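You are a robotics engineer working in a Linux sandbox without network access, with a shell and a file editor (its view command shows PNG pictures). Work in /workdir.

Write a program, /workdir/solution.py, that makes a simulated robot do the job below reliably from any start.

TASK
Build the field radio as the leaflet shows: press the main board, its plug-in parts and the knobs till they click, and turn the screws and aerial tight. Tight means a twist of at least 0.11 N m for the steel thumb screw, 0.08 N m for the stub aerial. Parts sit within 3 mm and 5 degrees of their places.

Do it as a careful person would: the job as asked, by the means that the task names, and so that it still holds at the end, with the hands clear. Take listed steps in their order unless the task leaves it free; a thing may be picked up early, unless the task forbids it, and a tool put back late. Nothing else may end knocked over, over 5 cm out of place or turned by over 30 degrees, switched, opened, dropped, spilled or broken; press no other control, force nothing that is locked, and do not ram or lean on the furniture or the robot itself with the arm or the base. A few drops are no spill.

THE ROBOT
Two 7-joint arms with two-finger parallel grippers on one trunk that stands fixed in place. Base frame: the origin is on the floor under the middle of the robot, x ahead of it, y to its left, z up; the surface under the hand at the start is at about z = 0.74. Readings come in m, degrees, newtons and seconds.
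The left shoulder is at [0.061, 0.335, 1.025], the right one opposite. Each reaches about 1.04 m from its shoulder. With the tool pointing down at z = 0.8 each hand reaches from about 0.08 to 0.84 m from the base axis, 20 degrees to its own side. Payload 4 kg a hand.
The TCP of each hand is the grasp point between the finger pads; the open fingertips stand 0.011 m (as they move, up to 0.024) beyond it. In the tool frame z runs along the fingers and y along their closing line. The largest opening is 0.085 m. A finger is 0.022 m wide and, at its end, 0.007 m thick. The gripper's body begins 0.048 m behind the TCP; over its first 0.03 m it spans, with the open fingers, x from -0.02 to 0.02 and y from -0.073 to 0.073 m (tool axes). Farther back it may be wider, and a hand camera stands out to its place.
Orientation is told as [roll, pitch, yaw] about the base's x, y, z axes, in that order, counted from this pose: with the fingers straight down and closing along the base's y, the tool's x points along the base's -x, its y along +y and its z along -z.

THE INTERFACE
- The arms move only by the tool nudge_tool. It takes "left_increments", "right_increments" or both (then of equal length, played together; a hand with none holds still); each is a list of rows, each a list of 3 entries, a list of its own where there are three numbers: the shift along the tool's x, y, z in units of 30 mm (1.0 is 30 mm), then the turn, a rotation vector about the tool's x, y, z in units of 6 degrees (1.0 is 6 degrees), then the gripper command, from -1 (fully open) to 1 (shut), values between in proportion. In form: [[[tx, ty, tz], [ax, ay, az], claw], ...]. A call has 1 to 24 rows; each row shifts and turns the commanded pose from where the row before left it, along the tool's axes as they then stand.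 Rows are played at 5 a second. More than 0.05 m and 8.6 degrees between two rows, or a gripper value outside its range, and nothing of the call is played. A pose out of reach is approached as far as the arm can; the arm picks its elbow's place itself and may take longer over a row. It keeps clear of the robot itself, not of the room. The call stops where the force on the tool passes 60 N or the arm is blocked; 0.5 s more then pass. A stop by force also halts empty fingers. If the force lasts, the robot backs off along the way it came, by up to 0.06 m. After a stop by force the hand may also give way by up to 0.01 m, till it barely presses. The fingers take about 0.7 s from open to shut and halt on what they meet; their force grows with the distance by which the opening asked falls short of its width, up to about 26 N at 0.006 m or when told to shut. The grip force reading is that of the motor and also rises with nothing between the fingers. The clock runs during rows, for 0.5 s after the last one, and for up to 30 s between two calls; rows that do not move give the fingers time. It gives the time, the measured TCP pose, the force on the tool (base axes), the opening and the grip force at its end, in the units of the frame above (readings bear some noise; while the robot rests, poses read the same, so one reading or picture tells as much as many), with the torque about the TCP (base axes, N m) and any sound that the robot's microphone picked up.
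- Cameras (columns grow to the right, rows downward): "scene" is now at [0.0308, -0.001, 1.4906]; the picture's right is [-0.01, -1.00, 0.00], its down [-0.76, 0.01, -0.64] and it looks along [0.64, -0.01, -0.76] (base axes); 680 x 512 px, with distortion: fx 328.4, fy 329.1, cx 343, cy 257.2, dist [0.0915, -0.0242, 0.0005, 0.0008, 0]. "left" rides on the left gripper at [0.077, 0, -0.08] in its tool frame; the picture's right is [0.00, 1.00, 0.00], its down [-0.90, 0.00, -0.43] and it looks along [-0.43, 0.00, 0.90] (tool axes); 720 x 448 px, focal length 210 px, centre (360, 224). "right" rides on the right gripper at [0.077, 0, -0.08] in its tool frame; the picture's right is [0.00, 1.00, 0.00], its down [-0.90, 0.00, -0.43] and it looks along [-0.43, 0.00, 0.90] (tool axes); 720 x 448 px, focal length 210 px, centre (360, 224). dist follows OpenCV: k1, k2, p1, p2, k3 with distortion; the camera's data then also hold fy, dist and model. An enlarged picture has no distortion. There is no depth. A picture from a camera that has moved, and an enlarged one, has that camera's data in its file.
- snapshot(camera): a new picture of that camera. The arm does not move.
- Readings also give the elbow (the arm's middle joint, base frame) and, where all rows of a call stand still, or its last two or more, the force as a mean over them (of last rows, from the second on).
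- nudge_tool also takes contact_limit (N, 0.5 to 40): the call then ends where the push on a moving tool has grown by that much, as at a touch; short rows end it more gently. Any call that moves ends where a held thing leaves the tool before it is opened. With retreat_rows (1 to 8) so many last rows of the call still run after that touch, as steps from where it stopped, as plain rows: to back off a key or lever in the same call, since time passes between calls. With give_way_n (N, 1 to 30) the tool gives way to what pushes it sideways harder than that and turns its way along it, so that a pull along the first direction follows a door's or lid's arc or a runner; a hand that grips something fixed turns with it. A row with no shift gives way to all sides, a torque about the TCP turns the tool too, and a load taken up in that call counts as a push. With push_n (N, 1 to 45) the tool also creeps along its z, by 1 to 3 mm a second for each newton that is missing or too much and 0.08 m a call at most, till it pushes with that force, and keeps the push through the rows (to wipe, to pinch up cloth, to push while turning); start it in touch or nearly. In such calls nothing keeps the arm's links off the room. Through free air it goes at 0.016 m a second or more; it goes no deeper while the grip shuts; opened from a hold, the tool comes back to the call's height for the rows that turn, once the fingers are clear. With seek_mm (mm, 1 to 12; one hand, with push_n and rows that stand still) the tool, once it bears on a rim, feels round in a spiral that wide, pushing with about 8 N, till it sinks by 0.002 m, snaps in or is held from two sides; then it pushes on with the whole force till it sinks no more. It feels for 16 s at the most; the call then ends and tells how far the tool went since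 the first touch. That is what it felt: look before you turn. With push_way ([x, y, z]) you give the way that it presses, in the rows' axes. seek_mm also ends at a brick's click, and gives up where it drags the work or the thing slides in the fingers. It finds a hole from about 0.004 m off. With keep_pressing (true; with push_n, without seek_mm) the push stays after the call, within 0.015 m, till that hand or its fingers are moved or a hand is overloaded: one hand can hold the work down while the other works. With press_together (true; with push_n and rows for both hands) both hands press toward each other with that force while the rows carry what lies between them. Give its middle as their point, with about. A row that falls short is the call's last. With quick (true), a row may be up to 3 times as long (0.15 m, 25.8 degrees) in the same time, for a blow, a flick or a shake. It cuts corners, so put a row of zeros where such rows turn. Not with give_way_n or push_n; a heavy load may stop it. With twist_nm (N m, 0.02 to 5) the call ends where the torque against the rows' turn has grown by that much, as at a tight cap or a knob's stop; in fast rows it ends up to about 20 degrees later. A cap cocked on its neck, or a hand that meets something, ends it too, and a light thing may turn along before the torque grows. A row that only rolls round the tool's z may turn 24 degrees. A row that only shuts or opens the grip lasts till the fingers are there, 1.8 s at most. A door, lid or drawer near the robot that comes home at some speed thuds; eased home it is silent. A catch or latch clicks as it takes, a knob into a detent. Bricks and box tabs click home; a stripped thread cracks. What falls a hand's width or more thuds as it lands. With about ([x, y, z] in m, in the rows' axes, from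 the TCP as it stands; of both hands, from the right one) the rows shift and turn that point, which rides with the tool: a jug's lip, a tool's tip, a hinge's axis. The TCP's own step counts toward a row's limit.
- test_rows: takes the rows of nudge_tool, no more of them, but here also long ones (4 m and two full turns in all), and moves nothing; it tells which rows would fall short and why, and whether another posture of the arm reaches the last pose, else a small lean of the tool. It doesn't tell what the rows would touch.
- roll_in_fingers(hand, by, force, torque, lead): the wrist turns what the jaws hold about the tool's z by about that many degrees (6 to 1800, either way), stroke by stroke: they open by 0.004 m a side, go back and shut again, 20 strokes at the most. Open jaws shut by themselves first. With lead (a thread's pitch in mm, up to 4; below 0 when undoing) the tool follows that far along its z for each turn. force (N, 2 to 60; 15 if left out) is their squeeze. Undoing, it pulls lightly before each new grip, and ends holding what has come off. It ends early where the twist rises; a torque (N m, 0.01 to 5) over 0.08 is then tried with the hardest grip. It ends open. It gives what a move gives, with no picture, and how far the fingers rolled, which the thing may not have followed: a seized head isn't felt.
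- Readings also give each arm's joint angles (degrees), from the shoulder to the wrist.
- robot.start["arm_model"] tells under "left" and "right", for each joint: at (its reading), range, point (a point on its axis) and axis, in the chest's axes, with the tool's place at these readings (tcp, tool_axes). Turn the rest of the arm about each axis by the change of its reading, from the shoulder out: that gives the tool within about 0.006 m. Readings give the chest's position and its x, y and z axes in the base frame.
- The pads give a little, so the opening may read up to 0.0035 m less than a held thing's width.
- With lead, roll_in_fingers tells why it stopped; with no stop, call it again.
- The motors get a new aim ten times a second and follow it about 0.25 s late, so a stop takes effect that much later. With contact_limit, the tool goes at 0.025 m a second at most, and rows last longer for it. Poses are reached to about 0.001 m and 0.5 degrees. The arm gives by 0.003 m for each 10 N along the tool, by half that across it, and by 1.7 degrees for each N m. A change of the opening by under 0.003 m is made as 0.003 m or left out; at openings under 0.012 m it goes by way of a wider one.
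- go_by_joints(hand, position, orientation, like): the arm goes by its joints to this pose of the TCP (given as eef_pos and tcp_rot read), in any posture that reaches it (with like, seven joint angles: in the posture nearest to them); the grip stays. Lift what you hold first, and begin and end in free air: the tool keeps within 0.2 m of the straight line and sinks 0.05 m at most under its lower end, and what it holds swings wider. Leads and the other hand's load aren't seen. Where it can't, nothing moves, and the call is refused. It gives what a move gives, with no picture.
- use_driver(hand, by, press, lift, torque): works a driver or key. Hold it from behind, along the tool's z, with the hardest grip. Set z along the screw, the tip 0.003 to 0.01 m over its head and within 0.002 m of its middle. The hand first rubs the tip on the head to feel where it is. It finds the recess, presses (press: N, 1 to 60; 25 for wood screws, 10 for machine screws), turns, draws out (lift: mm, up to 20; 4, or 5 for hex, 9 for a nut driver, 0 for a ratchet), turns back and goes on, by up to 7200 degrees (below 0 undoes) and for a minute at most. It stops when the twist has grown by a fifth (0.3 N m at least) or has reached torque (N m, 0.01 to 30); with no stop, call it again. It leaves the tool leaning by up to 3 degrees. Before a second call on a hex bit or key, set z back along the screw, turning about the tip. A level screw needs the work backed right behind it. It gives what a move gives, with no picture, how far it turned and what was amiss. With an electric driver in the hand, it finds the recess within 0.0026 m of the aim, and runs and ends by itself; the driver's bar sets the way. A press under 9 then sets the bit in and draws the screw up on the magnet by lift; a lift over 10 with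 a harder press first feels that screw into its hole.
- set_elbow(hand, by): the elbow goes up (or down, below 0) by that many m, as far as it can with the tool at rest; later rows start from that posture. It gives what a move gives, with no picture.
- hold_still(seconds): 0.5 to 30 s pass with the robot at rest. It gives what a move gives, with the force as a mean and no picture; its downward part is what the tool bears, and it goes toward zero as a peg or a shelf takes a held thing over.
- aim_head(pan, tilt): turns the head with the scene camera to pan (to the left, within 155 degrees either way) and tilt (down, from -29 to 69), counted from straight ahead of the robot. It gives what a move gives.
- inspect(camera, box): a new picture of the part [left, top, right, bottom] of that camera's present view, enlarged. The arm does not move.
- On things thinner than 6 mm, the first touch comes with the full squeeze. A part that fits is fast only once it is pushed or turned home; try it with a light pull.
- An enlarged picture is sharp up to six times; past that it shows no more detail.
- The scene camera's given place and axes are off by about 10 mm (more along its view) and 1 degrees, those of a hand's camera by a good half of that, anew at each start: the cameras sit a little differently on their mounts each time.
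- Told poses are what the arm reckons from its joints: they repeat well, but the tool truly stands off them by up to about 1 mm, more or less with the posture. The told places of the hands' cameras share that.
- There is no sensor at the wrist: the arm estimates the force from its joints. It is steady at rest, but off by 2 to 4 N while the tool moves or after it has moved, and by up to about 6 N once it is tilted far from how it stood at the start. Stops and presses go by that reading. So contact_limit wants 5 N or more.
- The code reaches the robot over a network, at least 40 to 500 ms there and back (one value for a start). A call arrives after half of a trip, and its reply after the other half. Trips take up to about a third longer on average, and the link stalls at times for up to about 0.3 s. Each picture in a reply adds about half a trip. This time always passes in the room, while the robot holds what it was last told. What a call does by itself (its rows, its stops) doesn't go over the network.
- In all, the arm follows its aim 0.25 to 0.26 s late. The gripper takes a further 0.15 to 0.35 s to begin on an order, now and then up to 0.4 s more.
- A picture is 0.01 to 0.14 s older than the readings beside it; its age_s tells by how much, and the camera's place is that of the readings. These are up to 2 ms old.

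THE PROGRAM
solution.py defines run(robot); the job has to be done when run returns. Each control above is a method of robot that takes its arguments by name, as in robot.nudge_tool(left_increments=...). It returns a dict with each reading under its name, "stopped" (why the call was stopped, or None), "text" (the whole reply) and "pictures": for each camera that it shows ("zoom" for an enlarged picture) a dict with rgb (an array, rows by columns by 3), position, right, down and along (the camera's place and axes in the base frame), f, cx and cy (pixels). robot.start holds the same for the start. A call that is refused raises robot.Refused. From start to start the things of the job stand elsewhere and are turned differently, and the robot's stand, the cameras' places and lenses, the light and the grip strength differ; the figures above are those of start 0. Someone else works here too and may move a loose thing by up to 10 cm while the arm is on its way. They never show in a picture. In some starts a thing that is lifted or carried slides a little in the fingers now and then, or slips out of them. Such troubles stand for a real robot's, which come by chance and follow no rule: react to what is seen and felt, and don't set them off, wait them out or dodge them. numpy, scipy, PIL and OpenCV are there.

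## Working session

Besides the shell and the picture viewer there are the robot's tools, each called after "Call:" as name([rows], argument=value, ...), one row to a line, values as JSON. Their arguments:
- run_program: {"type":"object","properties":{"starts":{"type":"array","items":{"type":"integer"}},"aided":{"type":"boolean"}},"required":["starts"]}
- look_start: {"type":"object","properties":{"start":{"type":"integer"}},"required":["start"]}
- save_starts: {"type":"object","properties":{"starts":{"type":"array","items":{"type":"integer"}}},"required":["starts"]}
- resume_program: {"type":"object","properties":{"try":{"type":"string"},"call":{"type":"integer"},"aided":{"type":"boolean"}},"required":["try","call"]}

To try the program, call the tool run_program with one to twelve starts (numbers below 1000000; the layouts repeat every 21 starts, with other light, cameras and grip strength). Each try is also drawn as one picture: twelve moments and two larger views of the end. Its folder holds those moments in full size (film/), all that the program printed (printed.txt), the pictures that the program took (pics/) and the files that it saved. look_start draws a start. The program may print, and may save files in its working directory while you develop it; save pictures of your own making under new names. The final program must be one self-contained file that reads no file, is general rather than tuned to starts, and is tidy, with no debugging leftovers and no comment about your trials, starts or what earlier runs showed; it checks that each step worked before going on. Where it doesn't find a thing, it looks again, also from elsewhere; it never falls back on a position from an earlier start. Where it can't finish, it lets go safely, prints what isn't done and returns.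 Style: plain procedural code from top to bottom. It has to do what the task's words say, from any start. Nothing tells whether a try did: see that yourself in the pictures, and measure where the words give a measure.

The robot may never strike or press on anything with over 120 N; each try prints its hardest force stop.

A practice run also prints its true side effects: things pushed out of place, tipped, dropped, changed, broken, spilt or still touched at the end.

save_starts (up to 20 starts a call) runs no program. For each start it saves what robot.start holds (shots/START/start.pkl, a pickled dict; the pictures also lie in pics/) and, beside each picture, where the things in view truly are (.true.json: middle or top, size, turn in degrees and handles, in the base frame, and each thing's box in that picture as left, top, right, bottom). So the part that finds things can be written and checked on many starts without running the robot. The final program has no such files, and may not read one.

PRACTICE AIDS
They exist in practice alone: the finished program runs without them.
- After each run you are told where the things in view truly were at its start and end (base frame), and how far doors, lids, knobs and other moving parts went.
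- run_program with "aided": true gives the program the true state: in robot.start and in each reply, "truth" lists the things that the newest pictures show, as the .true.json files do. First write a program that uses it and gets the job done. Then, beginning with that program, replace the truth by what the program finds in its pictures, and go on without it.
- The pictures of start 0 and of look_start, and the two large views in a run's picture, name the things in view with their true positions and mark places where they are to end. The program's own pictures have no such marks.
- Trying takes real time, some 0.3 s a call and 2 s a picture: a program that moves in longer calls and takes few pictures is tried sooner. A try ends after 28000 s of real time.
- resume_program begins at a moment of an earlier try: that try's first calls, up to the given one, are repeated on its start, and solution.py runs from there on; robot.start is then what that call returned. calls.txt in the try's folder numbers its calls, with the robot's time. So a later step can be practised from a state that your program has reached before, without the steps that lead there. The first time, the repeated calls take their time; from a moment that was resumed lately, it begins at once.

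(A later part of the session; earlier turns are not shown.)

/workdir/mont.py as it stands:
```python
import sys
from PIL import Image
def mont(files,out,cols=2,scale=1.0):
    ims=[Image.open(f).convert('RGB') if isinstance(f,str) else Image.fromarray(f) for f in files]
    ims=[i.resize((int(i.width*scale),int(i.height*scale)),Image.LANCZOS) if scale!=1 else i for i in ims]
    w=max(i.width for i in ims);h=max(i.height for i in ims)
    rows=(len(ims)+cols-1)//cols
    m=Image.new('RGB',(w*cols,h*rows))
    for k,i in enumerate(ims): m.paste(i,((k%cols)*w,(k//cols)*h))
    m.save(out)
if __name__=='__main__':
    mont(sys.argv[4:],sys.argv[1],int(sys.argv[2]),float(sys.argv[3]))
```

```bash
cd /workdir && cat src/d_world.py src/e_robot.py
```

```text
# ---------------------------------------------------------------- the relief: how high things stand, per square mm

TABLE = 740
PLAN_CORNER = np.array([250, -800])
PLAN_SIZE = (850, 1750)


def cells_of(points):
    cell = (np.asarray(points)[..., :2] - PLAN_CORNER + 0.5).astype(int)
    return cell[..., 0].clip(0, PLAN_SIZE[0] - 1), cell[..., 1].clip(0, PLAN_SIZE[1] - 1)


def clearance(relief, points):
    """How far the lowest of the points stays above the relief."""
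    return (points[..., 2] - relief[cells_of(points)]).min(-1)


def upright_crossing(planes, xy):
    """The heights between which plumb lines run inside a convex shape."""
    slope = np.where(np.abs(planes[:, 2]) < 1e-6, 1e-6, planes[:, 2])
    z = -(xy @ planes[:, :2].T + planes[:, 3]) / slope
    return np.where(slope < 0, z, -np.inf).max(1), np.where(slope > 0, z, np.inf).min(1)


def imprint(m, T):
    """The cells under a model, with the height of its top over each."""
    parts = []
    for s, (outer, inner, _, _) in zip(m['solids'], m['shapes']):
        corners = apply(T, s['hull'].points)[:, :2]
        xy = grid(*(np.arange(np.floor(low), high + 1) for low, high in zip(corners.min(0), corners.max(0))))
        bottom, top = upright_crossing(outer @ inverse(T) - (0, 0, 0, 0.3), xy)
        if inner is not None:
            floor, rim = upright_crossing(inner @ inverse(T) + (0, 0, 0, 0.2), xy)
            top = np.where((floor < rim) & (rim > top - 0.7), floor - 0.6, top)
        parts.append(np.c_[xy, top][top > bottom])
    points = np.vstack(parts)
    return cells_of(points), points[:, 2].astype(np.float32) - 0.3


def new_thing(kind, T):
    thing = {'kind': kind, 'model': MODELS[kind], 'done': False}
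    put(thing, T)
    return thing


def put(thing, T):
    """Notes where a thing is; None while it is in a hand or lost."""
    thing['pose'] = T
    thing['imprint'] = None if T is None else imprint(thing['model'], T)


def middle_of(thing):
    return apply(thing['pose'], thing['model']['middle'])


def standing(job, *but):
    return [thing for thing in job['things'] if thing['pose'] is not None and not any(thing is other for other in but)]


def named(job, kind):
    return [thing for thing in job['things'] if thing['kind'] == kind]


def relief_of(job, *but):
    relief = job['ground'].copy()
    for thing in standing(job, *but):
        np.maximum.at(relief, *thing['imprint'])
    return relief


def padded(relief, by):
    return cv2.dilate(relief, cv2.getStructuringElement(cv2.MORPH_ELLIPSE, (2 * by + 1,) * 2))


def update_relief(job):
    job['padded relief'] = padded(relief_of(job), 12)


# ---------------------------------------------------------------- the arms

HANDS = ('left', 'right')
DOWN = turn((0, 180, 0))
SHOULDER = {'left': np.array([60, 330, 1025]), 'right': np.array([60, -330, 1025])}
UPPER_ARM, FOREARM, WRIST = 420.8, 314.3, 309.5
REACH = 730
PARKED = {'left': shift(330, 520, 1050) @ spin(190) @ DOWN, 'right': shift(330, -520, 1050) @ spin(170) @ DOWN}


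class Trouble(Exception):
    """A step did not work out; it may be tried again."""


def call(job, name, **arguments):
    try:
        reply = getattr(job['robot'], name)(**arguments)
    except job['robot'].Refused as refusal:
        raise Trouble(f'{name} was refused: {refusal}') from None
    if 'left_eef_pos' in reply:
        job['now'] = reply
    return reply


def tool_of(job, hand):
    now = job['now']
    axes = Rotation.from_euler('xyz', now[f'{hand}_tcp_rot'], degrees=True).as_matrix()
    return pose(1000 * np.array(now[f'{hand}_eef_pos']), axes) @ DOWN


def opening_of(job, hand):
    return 1000 * job['now'][f'{hand}_gripper_width']


def force_of(job, hand):
    return np.array(job['now'][f'{hand}_contact_force'])


def lean_of(T):
    """How far the tool is tilted from pointing down."""
    return angle_between(T[..., :3, 2], -Z)


def arm_of(hand, T):
    """From the shoulder to the middle of the wrist."""
    return T[..., :3, 3] - WRIST * T[..., :3, 2] - SHOULDER[hand]


def roll_of(hand, T):
    """About what the last joint reads at a tool pose."""
    ahead = arm_of(hand, T) * (1, 1, 0)
    across, along = np.sum(ahead * T[..., :3, 1], -1), np.sum(ahead * T[..., :3, 0], -1)
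    return -np.sign(SHOULDER[hand][1]) * np.degrees(np.arctan2(across, along))


def in_reach(hand, T, spare=0.0):
    arm = arm_of(hand, T)
    length = np.linalg.norm(arm, axis=-1)
    slope = np.degrees(np.arccos(np.clip((length ** 2 + FOREARM ** 2 - UPPER_ARM ** 2) / (2 * length * FOREARM), -1, 1)))
    bend = angle_between(arm, T[..., :3, 2]) - 0.6 * slope
    return ((length < REACH - spare) & (length > 320) & (arm[..., 0] > 150) & (bend < 110)
            & (np.abs(roll_of(hand, T)) < 155))


def drawn_in(hand, path):
    """A path moved toward the shoulder where it is out of reach."""
    arm = arm_of(hand, path)
    excess = np.linalg.norm(arm[:, :2], axis=1) - np.sqrt(REACH ** 2 - arm[:, 2] ** 2)
    return pose(-unit(arm * (1, 1, 0)) * excess.clip(0)[:, None]) @ path


def straight(A, B, step=48.0, angle=8.4):
    """Evenly spaced poses from A (left out) to B."""
    distance, turned = gap(A, B)
    count = max(1, int(np.ceil(max(distance / step, turned / angle))))
    s = np.arange(1, count + 1)[:, None] / count
    return pose(A[:3, 3] + s * (B[:3, 3] - A[:3, 3]), (A @ turn(s * rotvec_of(inverse(A) @ B)))[:, :3, :3])


def rows_of(job, hand, path):
    poses = np.concatenate([[tool_of(job, hand)], path])
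    steps = inverse(poses[:-1]) @ poses[1:]
    return [[(move / 30).tolist(), (rotvec / 6).tolist(), job['claw'][hand]]
            for move, rotvec in zip(steps[:, :3, 3], rotvec_of(steps))]


def play(job, hand, path, **options):
    rows = rows_of(job, hand, path)
    for i in range(0, len(rows), 24):
        reply = call(job, 'nudge_tool', **{f'{hand}_increments': rows[i:i + 24]}, **options)
        if reply['stopped']:
            break
    return reply


def move(job, hand, B, step=48.0, **options):
    return play(job, hand, straight(tool_of(job, hand), B, step), **options)


def stay(job, hand, rows=1, **options):
    return play(job, hand, [tool_of(job, hand)] * rows, **options)


def set_claw(job, hand, opening):
    job['claw'][hand] = float(np.clip(1 - opening / 42.5, -1, 1))


def grip(job, hand, opening):
    set_claw(job, hand, opening)
    return stay(job, hand)


def feasible(job, hand, path):
    picks = np.unique(np.linspace(0, len(path) - 1, 24).round().astype(int))
    return 'every row' in call(job, 'test_rows', **{f'{hand}_increments': rows_of(job, hand, path[picks])})['text']


def crossings(job, hand, A, B):
    """Ways from A to B that move the wrist in a line, one for each sense of turning; the likelier comes first."""
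    tilts = [rotvec_of(swing(-Z, T[:3, 2])) for T in (A, B)]
    yaws = [rotvec_of(turn(-tilt) @ T @ DOWN)[2] for tilt, T in zip(tilts, (A, B))]
    short = wrapped(yaws[1] - yaws[0])
    ways = []
    for sweep in (short, short - np.copysign(360, short)):
        s = np.linspace(0, 1, 61)[:, None]
        axes = (turn(tilts[0] + s * (tilts[1] - tilts[0])) @ spin(yaws[0] + s[:, 0] * sweep) @ DOWN)[:, :3, :3]
        wrists = [apply(T, -WRIST * Z) for T in (A, B)]
        position = wrists[0] + s * (wrists[1] - wrists[0]) + WRIST * axes[:, :, 2]
        position[:, 2] = A[2, 3] + s[:, 0] * (B[2, 3] - A[2, 3])
        way = pose(position, axes)
        rolls = np.unwrap(roll_of(hand, way), period=360)
        ways.append((abs(rolls[-1] - rolls[0] + job['now'][f'{hand}_joint angles'][6]), way))
    return [way for _, way in sorted(ways, key=lambda item: item[0])]


def lifted_clear(job, hand, way):
    """A way raised so that the hand and its load pass over everything."""
    points = np.vstack([p[::3] for p in gripper_points(round(max(opening_of(job, hand), 42.5 * (1 - job['claw'][hand]))))])
    if job['held'][hand]:
        thing, held = job['held'][hand]
        points = np.vstack([points, apply(held, thing['model']['edges'][::5, 0])])
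    heights = way[:, 2, 3] + np.maximum(0, 15 - clearance(job['padded relief'], apply(way, points)))
    heights = np.minimum(np.maximum.accumulate(heights), np.maximum.accumulate(heights[::-1])[::-1])
    raised = way.copy()
    raised[:, 2, 3] = heights
    return np.concatenate([straight(way[0], raised[0], 4), raised[1:], straight(raised[-1], way[-1], 4)])


def paced(A, path):
    """As few poses of a path as the limits of a row allow."""
    poses = np.concatenate([[A], path])
    distance, angle = gap(poses[:-1], poses[1:])
    bends = angle_between(*(np.diff(poses[i:len(poses) - 1 + i, :3, 3], axis=0) + 1e-6 for i in (0, 1)))
    corners = np.r_[(bends > 35) & (np.minimum(distance[:-1], distance[1:]) > 1), True]
    kept, last = [], A
    for i, T in enumerate(path):
        if corners[i] or np.any(np.greater(gap(last, path[i + 1]), (48, 8.4))):
            kept.extend(straight(last, T))
            last = T
    return np.array(kept)


def travel(job, hand, B):
    """Takes the tool to a pose, over whatever lies between."""
    for _ in range(2):
        A = tool_of(job, hand)
        for way in crossings(job, hand, A, B):
            path = paced(A, drawn_in(hand, lifted_clear(job, hand, way)))
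            if feasible(job, hand, path):
                play(job, hand, path)
                break
        else:
            change_posture(job, hand, B)
        if np.all(np.less(gap(tool_of(job, hand), B), (15, 3))):
            return
    raise Trouble(f'the {hand} arm did not get where it should')


def change_posture(job, hand, B):
    """Goes by the joints, well above the bench, where rows alone cannot."""
    A, above = drawn_in(hand, np.array([shift(z=max(0, 960 - T[2, 3])) @ T for T in (tool_of(job, hand), B)]))
    move(job, hand, A)
    call(job, 'go_by_joints', hand=hand, position=(above[:3, 3] / 1000).tolist(),
         orientation=Rotation.from_matrix((above @ DOWN)[:3, :3]).as_euler('xyz', degrees=True).tolist())


def take_turn(job, hand):
    """Gets the other arm out of the way."""
    other = HANDS[1 - HANDS.index(hand)]
    if gap(tool_of(job, other), PARKED[other])[0] > 30:
        travel(job, other, PARKED[other])


# ---------------------------------------------------------------- the hand cameras

def camera_pose(picture):
    u, _, vt = np.linalg.svd(np.stack([picture['right'], picture['down'], picture['along']], 1))
    return pose(1000 * np.array(picture['position']), u @ vt)


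def wide_view(job, hand, T):
    """The geometry of the hand camera's whole picture with the tool at T."""
    lens = job['lens'][hand]
    return {'pose': T @ lens['told'] @ lens['error'], 'f': lens['f'], 'centre': lens['centre']}


def view_of(job, hand, shot, point):
    """A picture of what lies round a point, made ready for searching and fitting."""
    told, lens = camera_pose(shot), job['lens'][hand]
    view = {'hand': hand, 'told': told, 'pose': told @ lens['error'], 'f': shot['f'], 'cast': lens['cast'],
            'centre': np.array([shot['cx'], shot['cy']]) - 0.5, 'rgb': shot['rgb'],
            'image': cv2.GaussianBlur(shot['rgb'].astype(np.float32), (0, 0), 0.8),
            'tool': tool_of(job, hand), 'opening': opening_of(job, hand)}
    view['scale'] = scale_at(view, point)
    view['around'] = surroundings(view['rgb'], view['scale'])
    mask_fingers(view)
    return view


def mask_fingers(view):
    view['mask'] = np.zeros(view['rgb'].shape[:2], np.uint8)
    blank(view, pad_solids(view['opening']) + finger_solids(view['opening']), view['tool'], view['f'] / 120)


def picture(job, hand, points):
    """A view enlarged as far as it can be with all these points in it."""
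    size = job['lens'][hand]['size']
    uv = project(wide_view(job, hand, tool_of(job, hand)), points)
    half = size / 2 * np.clip((np.ptp(uv, axis=0) / size).max(), 1 / 6, 1)
    middle = np.clip((uv.min(0) + uv.max(0)) / 2, half, size - half)
    corners = [int(c) for c in np.r_[middle - half, middle + half].round()]
    return view_of(job, hand, call(job, 'inspect', camera=hand, box=corners)['pictures']['zoom'], points.mean(0))


TILTS = [np.zeros(3)] + [tilt * apply(spin(way), X) for tilt in (15, 30, 45, 60) for way in range(0, 360, 45)]
ATTITUDES = np.array([turn(tilt) @ spin(yaw) @ DOWN for tilt in TILTS for yaw in range(0, 360, 30)])


def look_pose(job, hand, eye, points, roll):
    """The handiest tool pose that puts the camera at the eye and shows the points ahead of the fingers, and its cost."""
    camera = job['lens'][hand]['told']
    T = pose(eye - apply(ATTITUDES, camera[:3, 3])) @ ATTITUDES
    seen = apply(inverse(T @ camera), points)
    across, down = np.moveaxis(seen[..., :2] / np.maximum(seen[..., 2:], 1), -1, 0)
    shown = (np.abs(across).max(1) < 1.3) & (down.min(1) > -1.0) & (down.max(1) < 0.45)
    cost = np.abs(roll_of(hand, T) - roll) / 60 + lean_of(T) / 40 + 2 * np.hypot(across.mean(1), down.mean(1))
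    hand_points = np.vstack([p[::3] for p in gripper_points(85)])
    for i in sorted(np.flatnonzero(shown & in_reach(hand, T, 3)), key=cost.__getitem__):
        if clearance(job['padded relief'], apply(T[i], hand_points)) > 15:
            return T[i], cost[i]
    return None, np.inf


def look(job, hand, eyes, points, roll=None):
    """A view of the points from the best of the (eye, cost) pairs, or None where the hand gets to none."""
    roll = job['now'][f'{hand}_joint angles'][6] if roll is None else roll
    options = [(*look_pose(job, hand, eye, points, roll), extra) for eye, extra in eyes]
    T = min(options, key=lambda option: option[1] + option[2])[0]
    if T is None:
        return None
    take_turn(job, hand)
    set_claw(job, hand, 85)
    travel(job, hand, T)
    return picture(job, hand, points)


def new_job(robot):
    job = {'robot': robot, 'now': robot.start, 'claw': dict.fromkeys(HANDS, -1.0), 'held': dict.fromkeys(HANDS),
           'lens': {}, 'things': [], 'ground': np.full(PLAN_SIZE, TABLE + 150, np.float32)}
    update_relief(job)
    for hand in HANDS:
        first = robot.start['pictures'][hand]
        job['lens'][hand] = {'told': inverse(tool_of(job, hand)) @ camera_pose(first), 'error': pose(), 'f': first['f'],
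                             'centre': np.array([first['cx'], first['cy']]), 'size': np.array(first['rgb'].shape[1::-1]),
                             'cast': mat_tint(first['rgb'])}
    return job
```

```bash
cd /workdir && cat src/f_scene.py dev.py t19.py t17.py e2.py
```

```text
# ---------------------------------------------------------------- finding the things

HOLDERS = [f'{kind} holder' for kind in ('tuner', 'processor', 'display', 'crystal', 'buzzer')]
COUNTS = {'screw': 4, 'knob': 3}
UPRIGHT = ['case', 'lid', 'board', 'bar'] + HOLDERS

# Things are sought group by group, the most striking first; each shows itself by these materials, over this width.
GROUPS = [{'lid': (['olive'], 150)}, {'board': (['green'], 90)}, {'bar': (['black'], 120)},
          {'battery': (['orange'], 50), 'display': (['screen', 'purple'], 35), 'processor': (['blue'], 35), 'tuner': (['red'], 30)},
          {**dict.fromkeys(HOLDERS + ['knob', 'buzzer', 'aerial'], (['black', 'corners'], 22))},
          {'shield': (['metal', 'corners'], 40), 'screw': (['metal', 'corners'], 22), 'crystal': (['metal', 'corners'], 22)}]
SIGNS = {kind: signs for group in GROUPS for kind, signs in group.items()}


def halved(plan):
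    return plan[::2, ::2]


def bench_plan(views, materials, height):
    return plan_view(views, materials, PLAN_CORNER, (PLAN_SIZE[0] // 2, PLAN_SIZE[1] // 2), height)


def find_mat(views):
    """Roughly where the mat lies, or None."""
    blue = np.uint8(bench_plan(views, ['mat'], TABLE + 12)[0] > 0.3)
    blue = cv2.morphologyEx(cv2.morphologyEx(blue, cv2.MORPH_OPEN, np.ones((3, 3))), cv2.MORPH_CLOSE, np.ones((25, 25)))
    outlines = cv2.findContours(blue, cv2.RETR_EXTERNAL, cv2.CHAIN_APPROX_SIMPLE)[0]
    if not outlines:
        return None
    corners = PLAN_CORNER + 2 * cv2.boxPoints(cv2.minAreaRect(max(outlines, key=cv2.contourArea)))[:, ::-1]
    short, long = sorted(np.diff(corners[:3], axis=0), key=np.linalg.norm)
    if np.abs(np.linalg.norm([long, short], axis=1) - MODELS['mat']['size'][:2]).max() > 50:
        return None
    return shift(*corners.mean(0), TABLE + 12) @ spin(np.degrees(np.arctan2(long[1], long[0])) % 180 - 180)


def lay_ground(job, views, mat):
    """The table with the mat on it; whatever else hides the table behind the mat's front edge counts as tall."""
    ground = np.full(PLAN_SIZE, mat[2, 3] - 12, np.float32)
    cells, heights = imprint(MODELS['mat'], mat)
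    ground[cells] = heights
    bare = np.uint8(cv2.blur(bench_plan(views, ['wood'], TABLE)[0], (3, 3)) > -0.3) | halved(padded(ground, 12) > mat[2, 3] - 6)
    bare = cv2.morphologyEx(cv2.morphologyEx(bare, cv2.MORPH_OPEN, np.ones((5, 5))), cv2.MORPH_CLOSE, np.ones((33, 33)))
    job['bench'] = cv2.resize(bare, PLAN_SIZE[::-1], interpolation=cv2.INTER_NEAREST) > 0
    ground[~job['bench'] & (np.arange(PLAN_SIZE[0]) > cells[0].min())[:, None]] += 300
    job['ground'], job['mat'] = ground, mat
    update_relief(job)


def spots_for(job, views, kind, count, area=True):
    """Places that look as if this kind of thing might lie there."""
    materials, width = SIGNS[kind]
    level = job['mat'][2, 3] + (20 if kind in ('lid', 'board') else 8)
    free = halved(job['bench'] & area & (padded(relief_of(job) - job['ground'], 1) < 1))
    plan = np.mean([bench_plan(views, [name], level)[0].clip(0) for name in materials], 0) * free
    return [np.r_[PLAN_CORNER + 2 * cell, level] for cell in peaks(plan, width / 2, count, 0.08)]


def fit_at(job, views, kind, spot):
    """The way a thing of this kind would best lie near a spot, with its score."""
    m, seen = MODELS[kind], views_of(views, spot, 4 if kind in ('lid', 'board', 'bar') else 2)
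    if not seen:
        return None, -np.inf
    poses = attitudes(m, kind in UPRIGHT or kind == 'aerial')
    floors = job['ground'][cells_of(spot + grid(span(20, 10), span(20, 10), [0]))].clip(max=job['mat'][2, 3])
    if m['size'][0] > 100:
        poses = shift(*spot[:2], floors.max() + 10 * (kind != 'bar')) @ poses
        return home_in(seen, m, best_of(seen, m, poses, grid(span(40, 5), span(40, 5), [0]), 4, 1, 0)[0], 14)
    offsets = grid(span(9, 3), span(9, 3), np.arange(0, np.ptp(floors) + 7, 5.9)[:3 - 2 * (kind in UPRIGHT)])
    if kind == 'aerial':
        offsets = grid(span(36, 3), span(36, 3), [0])
        poses = poses[:1]
    rough = best_of(seen, m, shift(*spot[:2], floors.min()) @ poses, offsets, 1.5, 6, 2.5)
    return polish(seen, m, rough, (3, 3, 1, 1, 1, 8) if kind in UPRIGHT or kind == 'aerial' else (3, 3, 3, 10, 10, 10))


def overlaps(job, kind, T):
    """Whether a thing at this pose would share its room with another one."""
    points = apply(T, MODELS[kind]['faces'][:, 0])
    for thing in standing(job):
        local = apply(inverse(thing['pose']), points)
        near = local[np.all(np.abs(local - thing['model']['middle']) < thing['model']['size'] / 2 + 1, axis=1)]
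        if len(near) > 0.1 * len(points) and thing['kind'] not in ('case', 'bar'):
            if np.sum(depth_in(planes_of(ConvexHull(thing['model']['corners'])), near) > -0.5) > 0.15 * len(points):
                return True
    return False


def missing(job, kind):
    return COUNTS.get(kind, 1) - sum(thing['pose'] is not None or thing.get('in hand', False) for thing in named(job, kind))


def note(job, kind, T):
    lost = [thing for thing in named(job, kind) if thing['pose'] is None and not thing.get('in hand')]
    if not lost:
        lost.append(new_thing(kind, None))
        job['things'] += lost
    put(lost[0], T)
    return lost[0]


def locate(job, views, area=True):
    """Finds in the views those things whose places aren't known."""
    for view in views:
        mask_fingers(view)
        for thing in standing(job):
            blank(view, thing['model']['solids'], thing['pose'])
    for strictness in (1.0, 0.7):
        for group in GROUPS:
            kinds = [kind for kind in group if missing(job, kind)]
            found, spots = [], {}
            for kind in kinds:
                alike = sum(missing(job, other) for other in kinds if SIGNS[other] == SIGNS[kind])
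                key = str(SIGNS[kind])
                spots[key] = spots[key] if key in spots else spots_for(job, views, kind, alike + (2 if strictness == 1 else 6) + alike // 2, area)
                found += [(*fit_at(job, views, kind, spot), kind) for spot in spots[key]]
            for T, score, kind in sorted(found, key=lambda item: -item[1]):
                if score > strictness * LEAST[kind] and missing(job, kind) and not overlaps(job, kind, T):
                    note(job, kind, T)['score'] = score
                    for view in views:
                        blank(view, MODELS[kind]['solids'], T)
            job['dbg'] = job.get('dbg', []) + found
    update_relief(job)


# ---------------------------------------------------------------- calibrating the hand cameras on the case

MOUNT_SPREAD = np.array([4, 4, 6, 0.5, 0.5, 0.5])
ARM_SPREAD = np.array([0.5, 0.5, 0.5, 0.1, 0.1, 0.1])
CASE_POINTS = box(200, 100, 3, 36)
PAD_POINTS = box(22, 85, -20, 8)


def sighting(view, T, points):
    """Where a view shows these points of a fitted model, and how finely."""
    return project(view, apply(T, points)), scale_at(view, T[:3, 3])


def mount_from(views, sightings, case, fingers=None):
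    """The camera's mounting error and the case's pose that agree best with the sightings of the case and the pads."""
    def misfit(x):
        error, T, slips = step_of(x[:6]), case @ shift(*x[6:9]) @ spin(x[9]), x[10:].reshape(-1, 6)
        parts = [x[:6] / MOUNT_SPREAD, [(T[2, 3] - TABLE - 12) / 3], np.ravel(slips / ARM_SPREAD)]
        for view, slip, (uv, scale) in zip(views, slips, sightings):
            truly = view['tool'] @ step_of(slip) @ inverse(view['tool']) @ view['told'] @ error
            parts.append(np.ravel(project({**view, 'pose': truly}, apply(T, CASE_POINTS)) - uv) / scale / 0.25)
        if fingers:
            view, (uv, scale) = fingers
            parts.append(np.ravel(project({**view, 'pose': view['told'] @ error}, apply(view['tool'], PAD_POINTS)) - uv) / scale / 0.2)
        return np.concatenate(parts)

    x = least_squares(misfit, np.zeros(10 + 6 * len(views)), loss='soft_l1').x
    return step_of(x[:6]), case @ shift(*x[6:9]) @ spin(x[9])


def calibrate(views, fingers, case):
    """The mounting error of a hand's camera and the pose of the case, from views of the case and one of the open pads."""
    sightings = [sighting(view, home_in([view], MODELS['case'], case, 28)[0], CASE_POINTS) for view in views]
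    error, case = mount_from(views, sightings, case)
    fingers = {**fingers, 'pose': fingers['told'] @ error, 'mask': np.zeros_like(fingers['mask'])}
    pads, tool = model(pad_solids(fingers['opening'])), fingers['tool']
    ray = unit(tool[:3, 3] - fingers['pose'][:3, 3])
    poses = (pose(np.outer(span(3, 0.75), ray))[:, None] @ tool @ spin(span(1.5, 0.5))).reshape(-1, 4, 4)
    rough = best_of([fingers], pads, poses, grid(span(4, 0.5), span(4, 0.5), [0]) @ fingers['pose'][:3, :3].T, 0.4, 5, 0.8)
    fits = [refine([fingers], pads, T, (), (1, 1, 1, 0.5, 0.5, 0.5), (0.6, 0.4, 0.4)) for T in rough]
    fit = max(fits, key=lambda T: support([fingers], pads, T, reach=0.4))
    return mount_from(views, sightings, case, (fingers, sighting(fingers, fit, PAD_POINTS)))
import glob,pickle,numpy as np,cv2
np.set_printoptions(precision=2,suppress=True,linewidth=170)
for _f in sorted(glob.glob('/workdir/src/[a-g]_*.py')): exec(compile(open(_f).read(),_f,'exec'))
from mont import mont
def mkview(p,D=np.eye(4)):
    A=np.stack([p['right'],p['down'],p['along']],1);u,_,vt=np.linalg.svd(A)
    told=pose(np.array(p['position'])*1000,u@vt)
    return dict(told=told,pose=told@D,f=p['f'],centre=np.array([p['cx'],p['cy']])+OFF,rgb=p['rgb'],image=cv2.GaussianBlur(p['rgb'].astype(np.float32),(0,0),0.8),hand=p.get('hand'))
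OFF=-0.5
def overlay(view,items,k=1,crop=None):
    im=cv2.resize(view['rgb'],None,fx=k,fy=k,interpolation=cv2.INTER_CUBIC)
    allp=[]
    for n,(m,T) in enumerate(items):
        i=visible_edges(m,apply(inverse(T),view['pose'][:3,3]))
        uv=(project(view,apply(T,m['edges'][i,0]))+0.5)*k-0.5; allp.append(uv)
        for u,v in uv:
            if abs(u)<1e4 and abs(v)<1e4: cv2.circle(im,(int(round(u*4)),int(round(v*4))),3,[(255,0,255),(0,255,0),(255,255,0),(0,255,255)][n%4],-1,cv2.LINE_AA,2)
    if crop:
        c=(allp[0].min(0)+allp[0].max(0))/2
        im=cv2.getRectSubPix(im,(crop,crop),(float(np.clip(round(c[0]),0,im.shape[1]-1))+0.5*(crop%2==0),float(np.clip(round(c[1]),0,im.shape[0]-1))+0.5*(crop%2==0)))
    return im
def dims(obs,m,reaches=(0.8,0.5),label=None):
    """obs: list of (view,T,others). prints per-solid corrections"""
    for k,s in enumerate(m['solids']):
        for part in ('hull','hollow'):
            if s[part] is None: continue
            pts=s[part].points;lo,hi=pts.min(0),pts.max(0);c=(lo+hi)/2;sz=np.maximum(hi-lo,1e-3)
            own=(m['edge_owner']==k)
            n_out=len(edge_samples(s['hull'],m['spacing']));idx=np.flatnonzero(own)
            idx=idx[:n_out] if part=='hull' else idx[n_out:]
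            x=np.zeros(7)
            def deform(x):
                mm=dict(m);e=m['edges'].copy();q=(e[idx,0]-c)/sz
                e[idx,0]+=np.c_[x[0]+q[:,0]*(x[2]+x[6]*q[:,1]),x[1]+q[:,1]*x[3],x[4]*(0.5-q[:,2])+x[5]*(0.5+q[:,2])]
                mm['edges']=e;return mm
            ms=[match_edges(v,m,T,reaches[0],o) for v,T,o in obs]
            def err(x):
                mm=deform(x);return np.concatenate([edge_errors(v,mm,T,a)[np.isin(a['index'],idx)] for (v,T,o),a in zip(obs,ms) if a])
            w0=np.concatenate([a['weight'][np.isin(a['index'],idx)] for a in ms if a])
            if len(w0)<5: continue
            e=err(x);J=np.stack([(err(d*0.01)-e)/0.01 for d in np.eye(7)],1)
            for wd in (0.8,0.5,0.3,0.2,0.15,0.15):
                w=w0/(1+((e+J@x)/wd)**2)**2
                H=J.T@(J*w[:,None])+np.eye(7)*0.05
                x=-np.linalg.solve(H,J.T@(w*e))
            sd=0.15*np.sqrt(np.diag(np.linalg.inv(H)))
            val=[c[0]+x[0],c[1]+x[1],sz[0]+x[2],sz[1]+x[3],lo[2]+x[4],hi[2]+x[5],x[6]]
            print(f"{k:2d} {s['material']:7s}{part:7s} n={w.sum():5.0f} "+' '.join(f"{n}={v:7.2f}{'?' if d>0.15 else ' '}({dv:+.2f})" for n,v,dv,d in zip(('x','y','w','d','z0','z1','tap'),val,x,sd)))
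def calib(views,objs,reaches=(6,4,3,2,1.4,1,0.7,0.5),D0=None,spreadobj=(10,10,10,3,3,3)):
    """views: list of (view,objindex); objs: list of [m,T]; one camera"""
    D0=np.eye(4) if D0 is None else D0
    def scene(x):
        D=D0@step_of(x[:6]);Ts=[T@step_of(x[6+6*i:12+6*i]) for i,(m,T) in enumerate(objs)]
        return [(dict(v,pose=v['told']@D),objs[i][0],Ts[i],()) for v,i in views]
    x=adjust(scene,np.array([5,5,5,1,1,1]+list(spreadobj)*len(objs),float),reaches)
    return D0@step_of(x[:6]),[T@step_of(x[6+6*i:12+6*i]) for i,(m,T) in enumerate(objs)]
def six(T): return np.r_[T[:3,3],rotvec_of(T)]
def tri(obs,T=np.eye(4)):
    A=np.zeros((3,3));b=np.zeros(3)
    for v,uv in obs:
        d=unit(v['pose'][:3,:3]@np.r_[(np.array(uv)-v['centre'])/v['f'],1]);P=np.eye(3)-np.outer(d,d);A+=P;b+=P@v['pose'][:3,3]
    p=np.linalg.solve(A,b);return apply(inverse(T),p),np.array([np.linalg.norm(project(v,p)-uv) for v,uv in obs]).max()
def onplane(v,uv,z,T=np.eye(4)):
    C=inverse(T)@v['pose'];d=C[:3,:3]@np.r_[(np.array(uv)-v['centre'])/v['f'],1];return C[:3,3]+d*(z-C[2,3])/d[2]
def load(run):
    d=pickle.load(open(f'/workdir/runs/{run}/survey.pkl','rb'))
    for v in d['views']:
        v['rgb']=cv2.imdecode(v.pop('png'),1);v['image']=cv2.GaussianBlur(v['rgb'].astype(np.float32),(0,0),0.8)
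    return d
def prep(d):
    cast={h:mat_tint(np.vstack([v['rgb'] for v in d['views'] if v['hand']==h and v['tag']=='start'])) for h in('left','right')}
    for v in d['views']:
        ray=v['pose'][:3,:3]@np.r_[(np.array(v['rgb'].shape[1::-1])/2-v['centre'])/v['f'],1]
        v['scale']=v['f']/((760-v['pose'][2,3])/ray[2]) if v['tag']!='pads' else v['f']/110
        v['cast']=cast[v['hand']];v['around']=surroundings(v['rgb'],v['scale']);remask(v)
    return d
def remask(v):
    v['mask']=np.zeros(v['rgb'].shape[:2],np.uint8);blank(v,pad_solids(v['opening'])+finger_solids(v['opening']),v['tool'],v['f']/50)
import os
RUNS=['010_start0']+sorted([os.path.basename(os.path.dirname(f)) for f in glob.glob('/workdir/runs/011_*/survey.pkl')],key=lambda r:int(r[9:]))+['010_start2','010_start11']
NAMES={'battery':'battery','lid':'lid','board':'main board','tuner':'tuner','processor':'processor','display':'display','crystal':'crystal','buzzer':'buzzer','shield':'shield','screw':'screw','knob':'knob','aerial':'aerial'}
def loadcal(r):
    d=load(r);cal=pickle.load(open('/workdir/cal.pkl','rb'))[r]
    for v in d['views']: v['pose']=v['told']@cal[v['hand']][0]
    prep(d)
    d['case']={h:cal[h][1] for h in cal}
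    d['things']=[(k,np.array(t['centre'])*1000,t) for t in d['truth'] for k,n in NAMES.items() if n in t['name']]
    return d
def crop(v,m,T,size=60,px=200,draw=True):
    c=project(v,apply(T,m['middle']));k=px/(size*v['f']/np.linalg.norm(apply(T,m['middle'])-v['pose'][:3,3]))
    M=np.array([[k,0,px/2-k*c[0]],[0,k,px/2-k*c[1]]]);im=cv2.warpAffine(v['rgb'],M,(px,px),flags=cv2.INTER_CUBIC)
    if draw:
        i=visible_edges(m,apply(inverse(T),v['pose'][:3,3]))
        for u in (project(v,apply(T,m['edges'][i,0]))-c)*k+px/2: cv2.circle(im,(int(round(u[0]*4)),int(round(u[1]*4))),2,(255,0,255),-1,cv2.LINE_AA,2)
    return im
from dev import *
import dev,time,sys,collections
kinds=sys.argv[1].split(',')
def work(r):
    d=loadcal(r);sv=[v for v in d['views'] if v['tag']=='survey'];rng=np.random.default_rng(1)
    job={'things':[]};mat=d['case']['right']@shift(0,-20,0)
    lay_ground(job,sv,mat);C=d['case']['right']
    for k,p in zip(HOLDERS+['bar'],[(185,90,0),(255,90,90),(340,90,0),(250,15,0),(310,15,0),(275,-138,0)]): note(job,k,C@shift(p[0],p[1])@spin(p[2]))
    for v in sv:
        for t in job['things']: blank(v,t['model']['solids'],t['pose'])
    out=[]
    for k,c,t in d['things']:
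        if k not in kinds: continue
        spot=np.r_[c[:2]+rng.uniform(-4,4,2),760];t0=time.time()
        T,s=fit_at(job,sv,k,spot);m=MODELS[k]
        e=np.linalg.norm(apply(T,m['middle'])-c);tl=angle_between(T[:3,2],Z)
        ye=abs(wrapped((np.degrees(np.arctan2(T[1,0],T[0,0]))-t['yaw'])*(2 if k!='processor' else 1)))/(2 if k!='processor' else 1) if m['fold']<4 else 0
        out.append((r,k,s,e,tl,t['tilt'],ye,[crop(v,m,T,52,130) for v in (views_of(sv,spot)*2)[:2]],time.time()-t0))
    return out
from multiprocessing import Pool
res=sum(Pool(2).map(work,RUNS,1),[])
for k in kinds:
    a=[x for x in res if x[1]==k];bad=[x for x in a if x[3]>5 or abs(x[4]-x[5])>12 or x[6]>10]
    print(k,len(a),'bad',len(bad),'score',np.percentile([x[2] for x in a],[0,10,50]).round(),'t',np.mean([x[8] for x in a]).round(2),[(x[0][9:],round(x[2]),round(x[3]),round(x[4]),x[5],round(x[6])) for x in bad])
bad=[x for x in res if x[3]>5 or abs(x[4]-x[5])>12 or x[6]>10] if len(sys.argv)<3 else res
if bad: mont(sum([x[7] for x in bad],[])[:120] if len(sys.argv)<3 else [x[7][0] for x in bad],'v/a.png',12,1)
from dev import *
import dev,time,sys,collections
dev.LEAST=collections.defaultdict(lambda:20)
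def work(r):
    d=loadcal(r);sv=[v for v in d['views'] if v['tag']=='survey'];st=[v for v in d['views'] if v['tag']=='start'];t0=time.time()
    job={'things':[]}
    mat0=find_mat(st);mat=d['case']['left']@shift(0,-20,0);mat=shift(*mat[:3,3])@spin(-90)
    lay_ground(job,sv,mat);note(job,'case',d['case']['right'])
    locate(job,sv)
    out=[f'{r} {time.time()-t0:.0f}s mat '+('None' if mat0 is None else str(six(inverse(mat)@mat0)[[0,1,5]]))]
    C=d['case']['right'];tr=[(k,c) for k,c,t in d['things']]+[(k,apply(C,p)) for k,p in zip(HOLDERS+['bar'],[(185,90,6),(255,90,6),(340,90,6),(250,15,6),(310,15,6),(275,-138,6)])]
    if not any(k=='aerial' for k,c in tr): tr.append(('aerial',apply(C,(380,-25,47))))
    rec=[]
    for k,c in tr:
        e=[np.linalg.norm(middle_of(t)-c) for t in named(job,k)]
        if not e or min(e)>5: out.append(f'MISS {k} {c.round()} {min(e,default=0):.0f}')
    for T,s,k in job['dbg']:
        if T is not None: rec.append((k,s,min([np.linalg.norm(apply(T,MODELS[k]['middle'])-c) for kk,c in tr if kk==k],default=-1),min([np.linalg.norm(apply(T,MODELS[k]['middle'])-c) for kk,c in tr])))
    print('; '.join(out),flush=True)
    ims=[crop(views_of([dict(v,mask=v['mask']*0) for v in sv],middle_of(t))[0],t['model'],t['pose'],52,130) for t in job['things'] if t['model']['size'].max()<60 and t['kind'] not in HOLDERS]
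    return rec,ims,[(t['kind'],t['pose']) for t in job['things']],halved(relief_of(job))
if __name__=='__main__':
    from multiprocessing import Pool
    runs=[RUNS[int(i)] for i in sys.argv[1:]] or RUNS
    res=Pool(2).map(work,runs,1);pickle.dump(dict(zip(runs,res)),open('loc.pkl','wb'))
    rec=sum([r[0] for r in res],[])
    for k in SIGNS:
        g=sorted(s for kk,s,e,o in rec if kk==k and 0<=e<5);b=sorted([(round(s),int(o<12)) for kk,s,e,o in rec if kk==k and e>=12])[::-1]
        print(k,len(g),'good',np.round(g[:4]),np.median(g).round() if g else 0,'bad on others',[s for s,o in b if o][:3],'bad on nothing',[s for s,o in b if not o][:3])


import pickle
def pack(v,**k):
    d={a:b for a,b in v.items() if a not in('image','rgb','maps')};d['png']=cv2.imencode('.png',v['rgb'])[1];d.update(k);return d
def run(robot):
    job=new_job(robot);LOG=[];out=[];TR={}
    def tr(r):
        for t in r.get('truth',[]): TR[(t['name'],tuple(np.round(np.array(t['centre'][:2])*100/2)))]=t
    tr(robot.start)
    for h in HANDS: out.append(pack(view_of(job,h,robot.start['pictures'][h]),tag='start'))
    cy=[t for t in TR.values() if 'lid' in t['name']][0]['centre'][1]*1000-280
    C=np.array([705,cy,752.])
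    def log(h):
        T=tool_of(job,h);LOG.append(' '.join(str(x) for x in (h,job['now']['time'],T[:3,3].round(),job['now'][h+'_tcp_rot'],job['now'][h+'_joint angles'],'model',roll_of(h,T).round(),np.linalg.norm(arm_of(h,T)).round(),job['now'][h+'_elbow'],job['now']['stopped'])))
    for h in HANDS:
        take_turn(job,h)
        ys=[y for y in (295,60,-170,-400) if (y+cy>0)==(h=='left')]
        for ex,t,y in [(-130,30,y) for y in ys]+[(65,8,y) for y in ys[::-1]]:
            R=turn((0,-t,0))@spin(180)@DOWN
            travel(job,h,drawn_in(h,np.array([pose(C+(ex,y,285)-apply(R,job['lens'][h]['told'][:3,3]))@R]))[0]);log(h)
            for x in (-165,-15,135): out.append(pack(picture(job,h,box(160,280,0,0,x,y)+C),tag='survey'))
            tr(robot.snapshot(camera=h)) if ex>0 and y==ys[-1] else 0
        out.append(pack(picture(job,h,apply(tool_of(job,h),box(30,110,-35,20))),tag='pads'))
        for roll in (-100,100):
            v=look(job,h,[(C+apply(spin(a),(r,0,215)),r/100) for a in range(0,360,45) for r in (90,160,240)],box(130,230,0,40)+C,roll)
            if v is None: print('no pose',h,roll);continue
            log(h);out.append(pack(v,tag='case'))
    tr(robot.snapshot(camera='scene'))
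    open('log.txt','w').write('\n'.join(LOG))
    pickle.dump(dict(views=out,truth=list(TR.values()),lens=job['lens'],C=C),open('survey.pkl','wb'))
```

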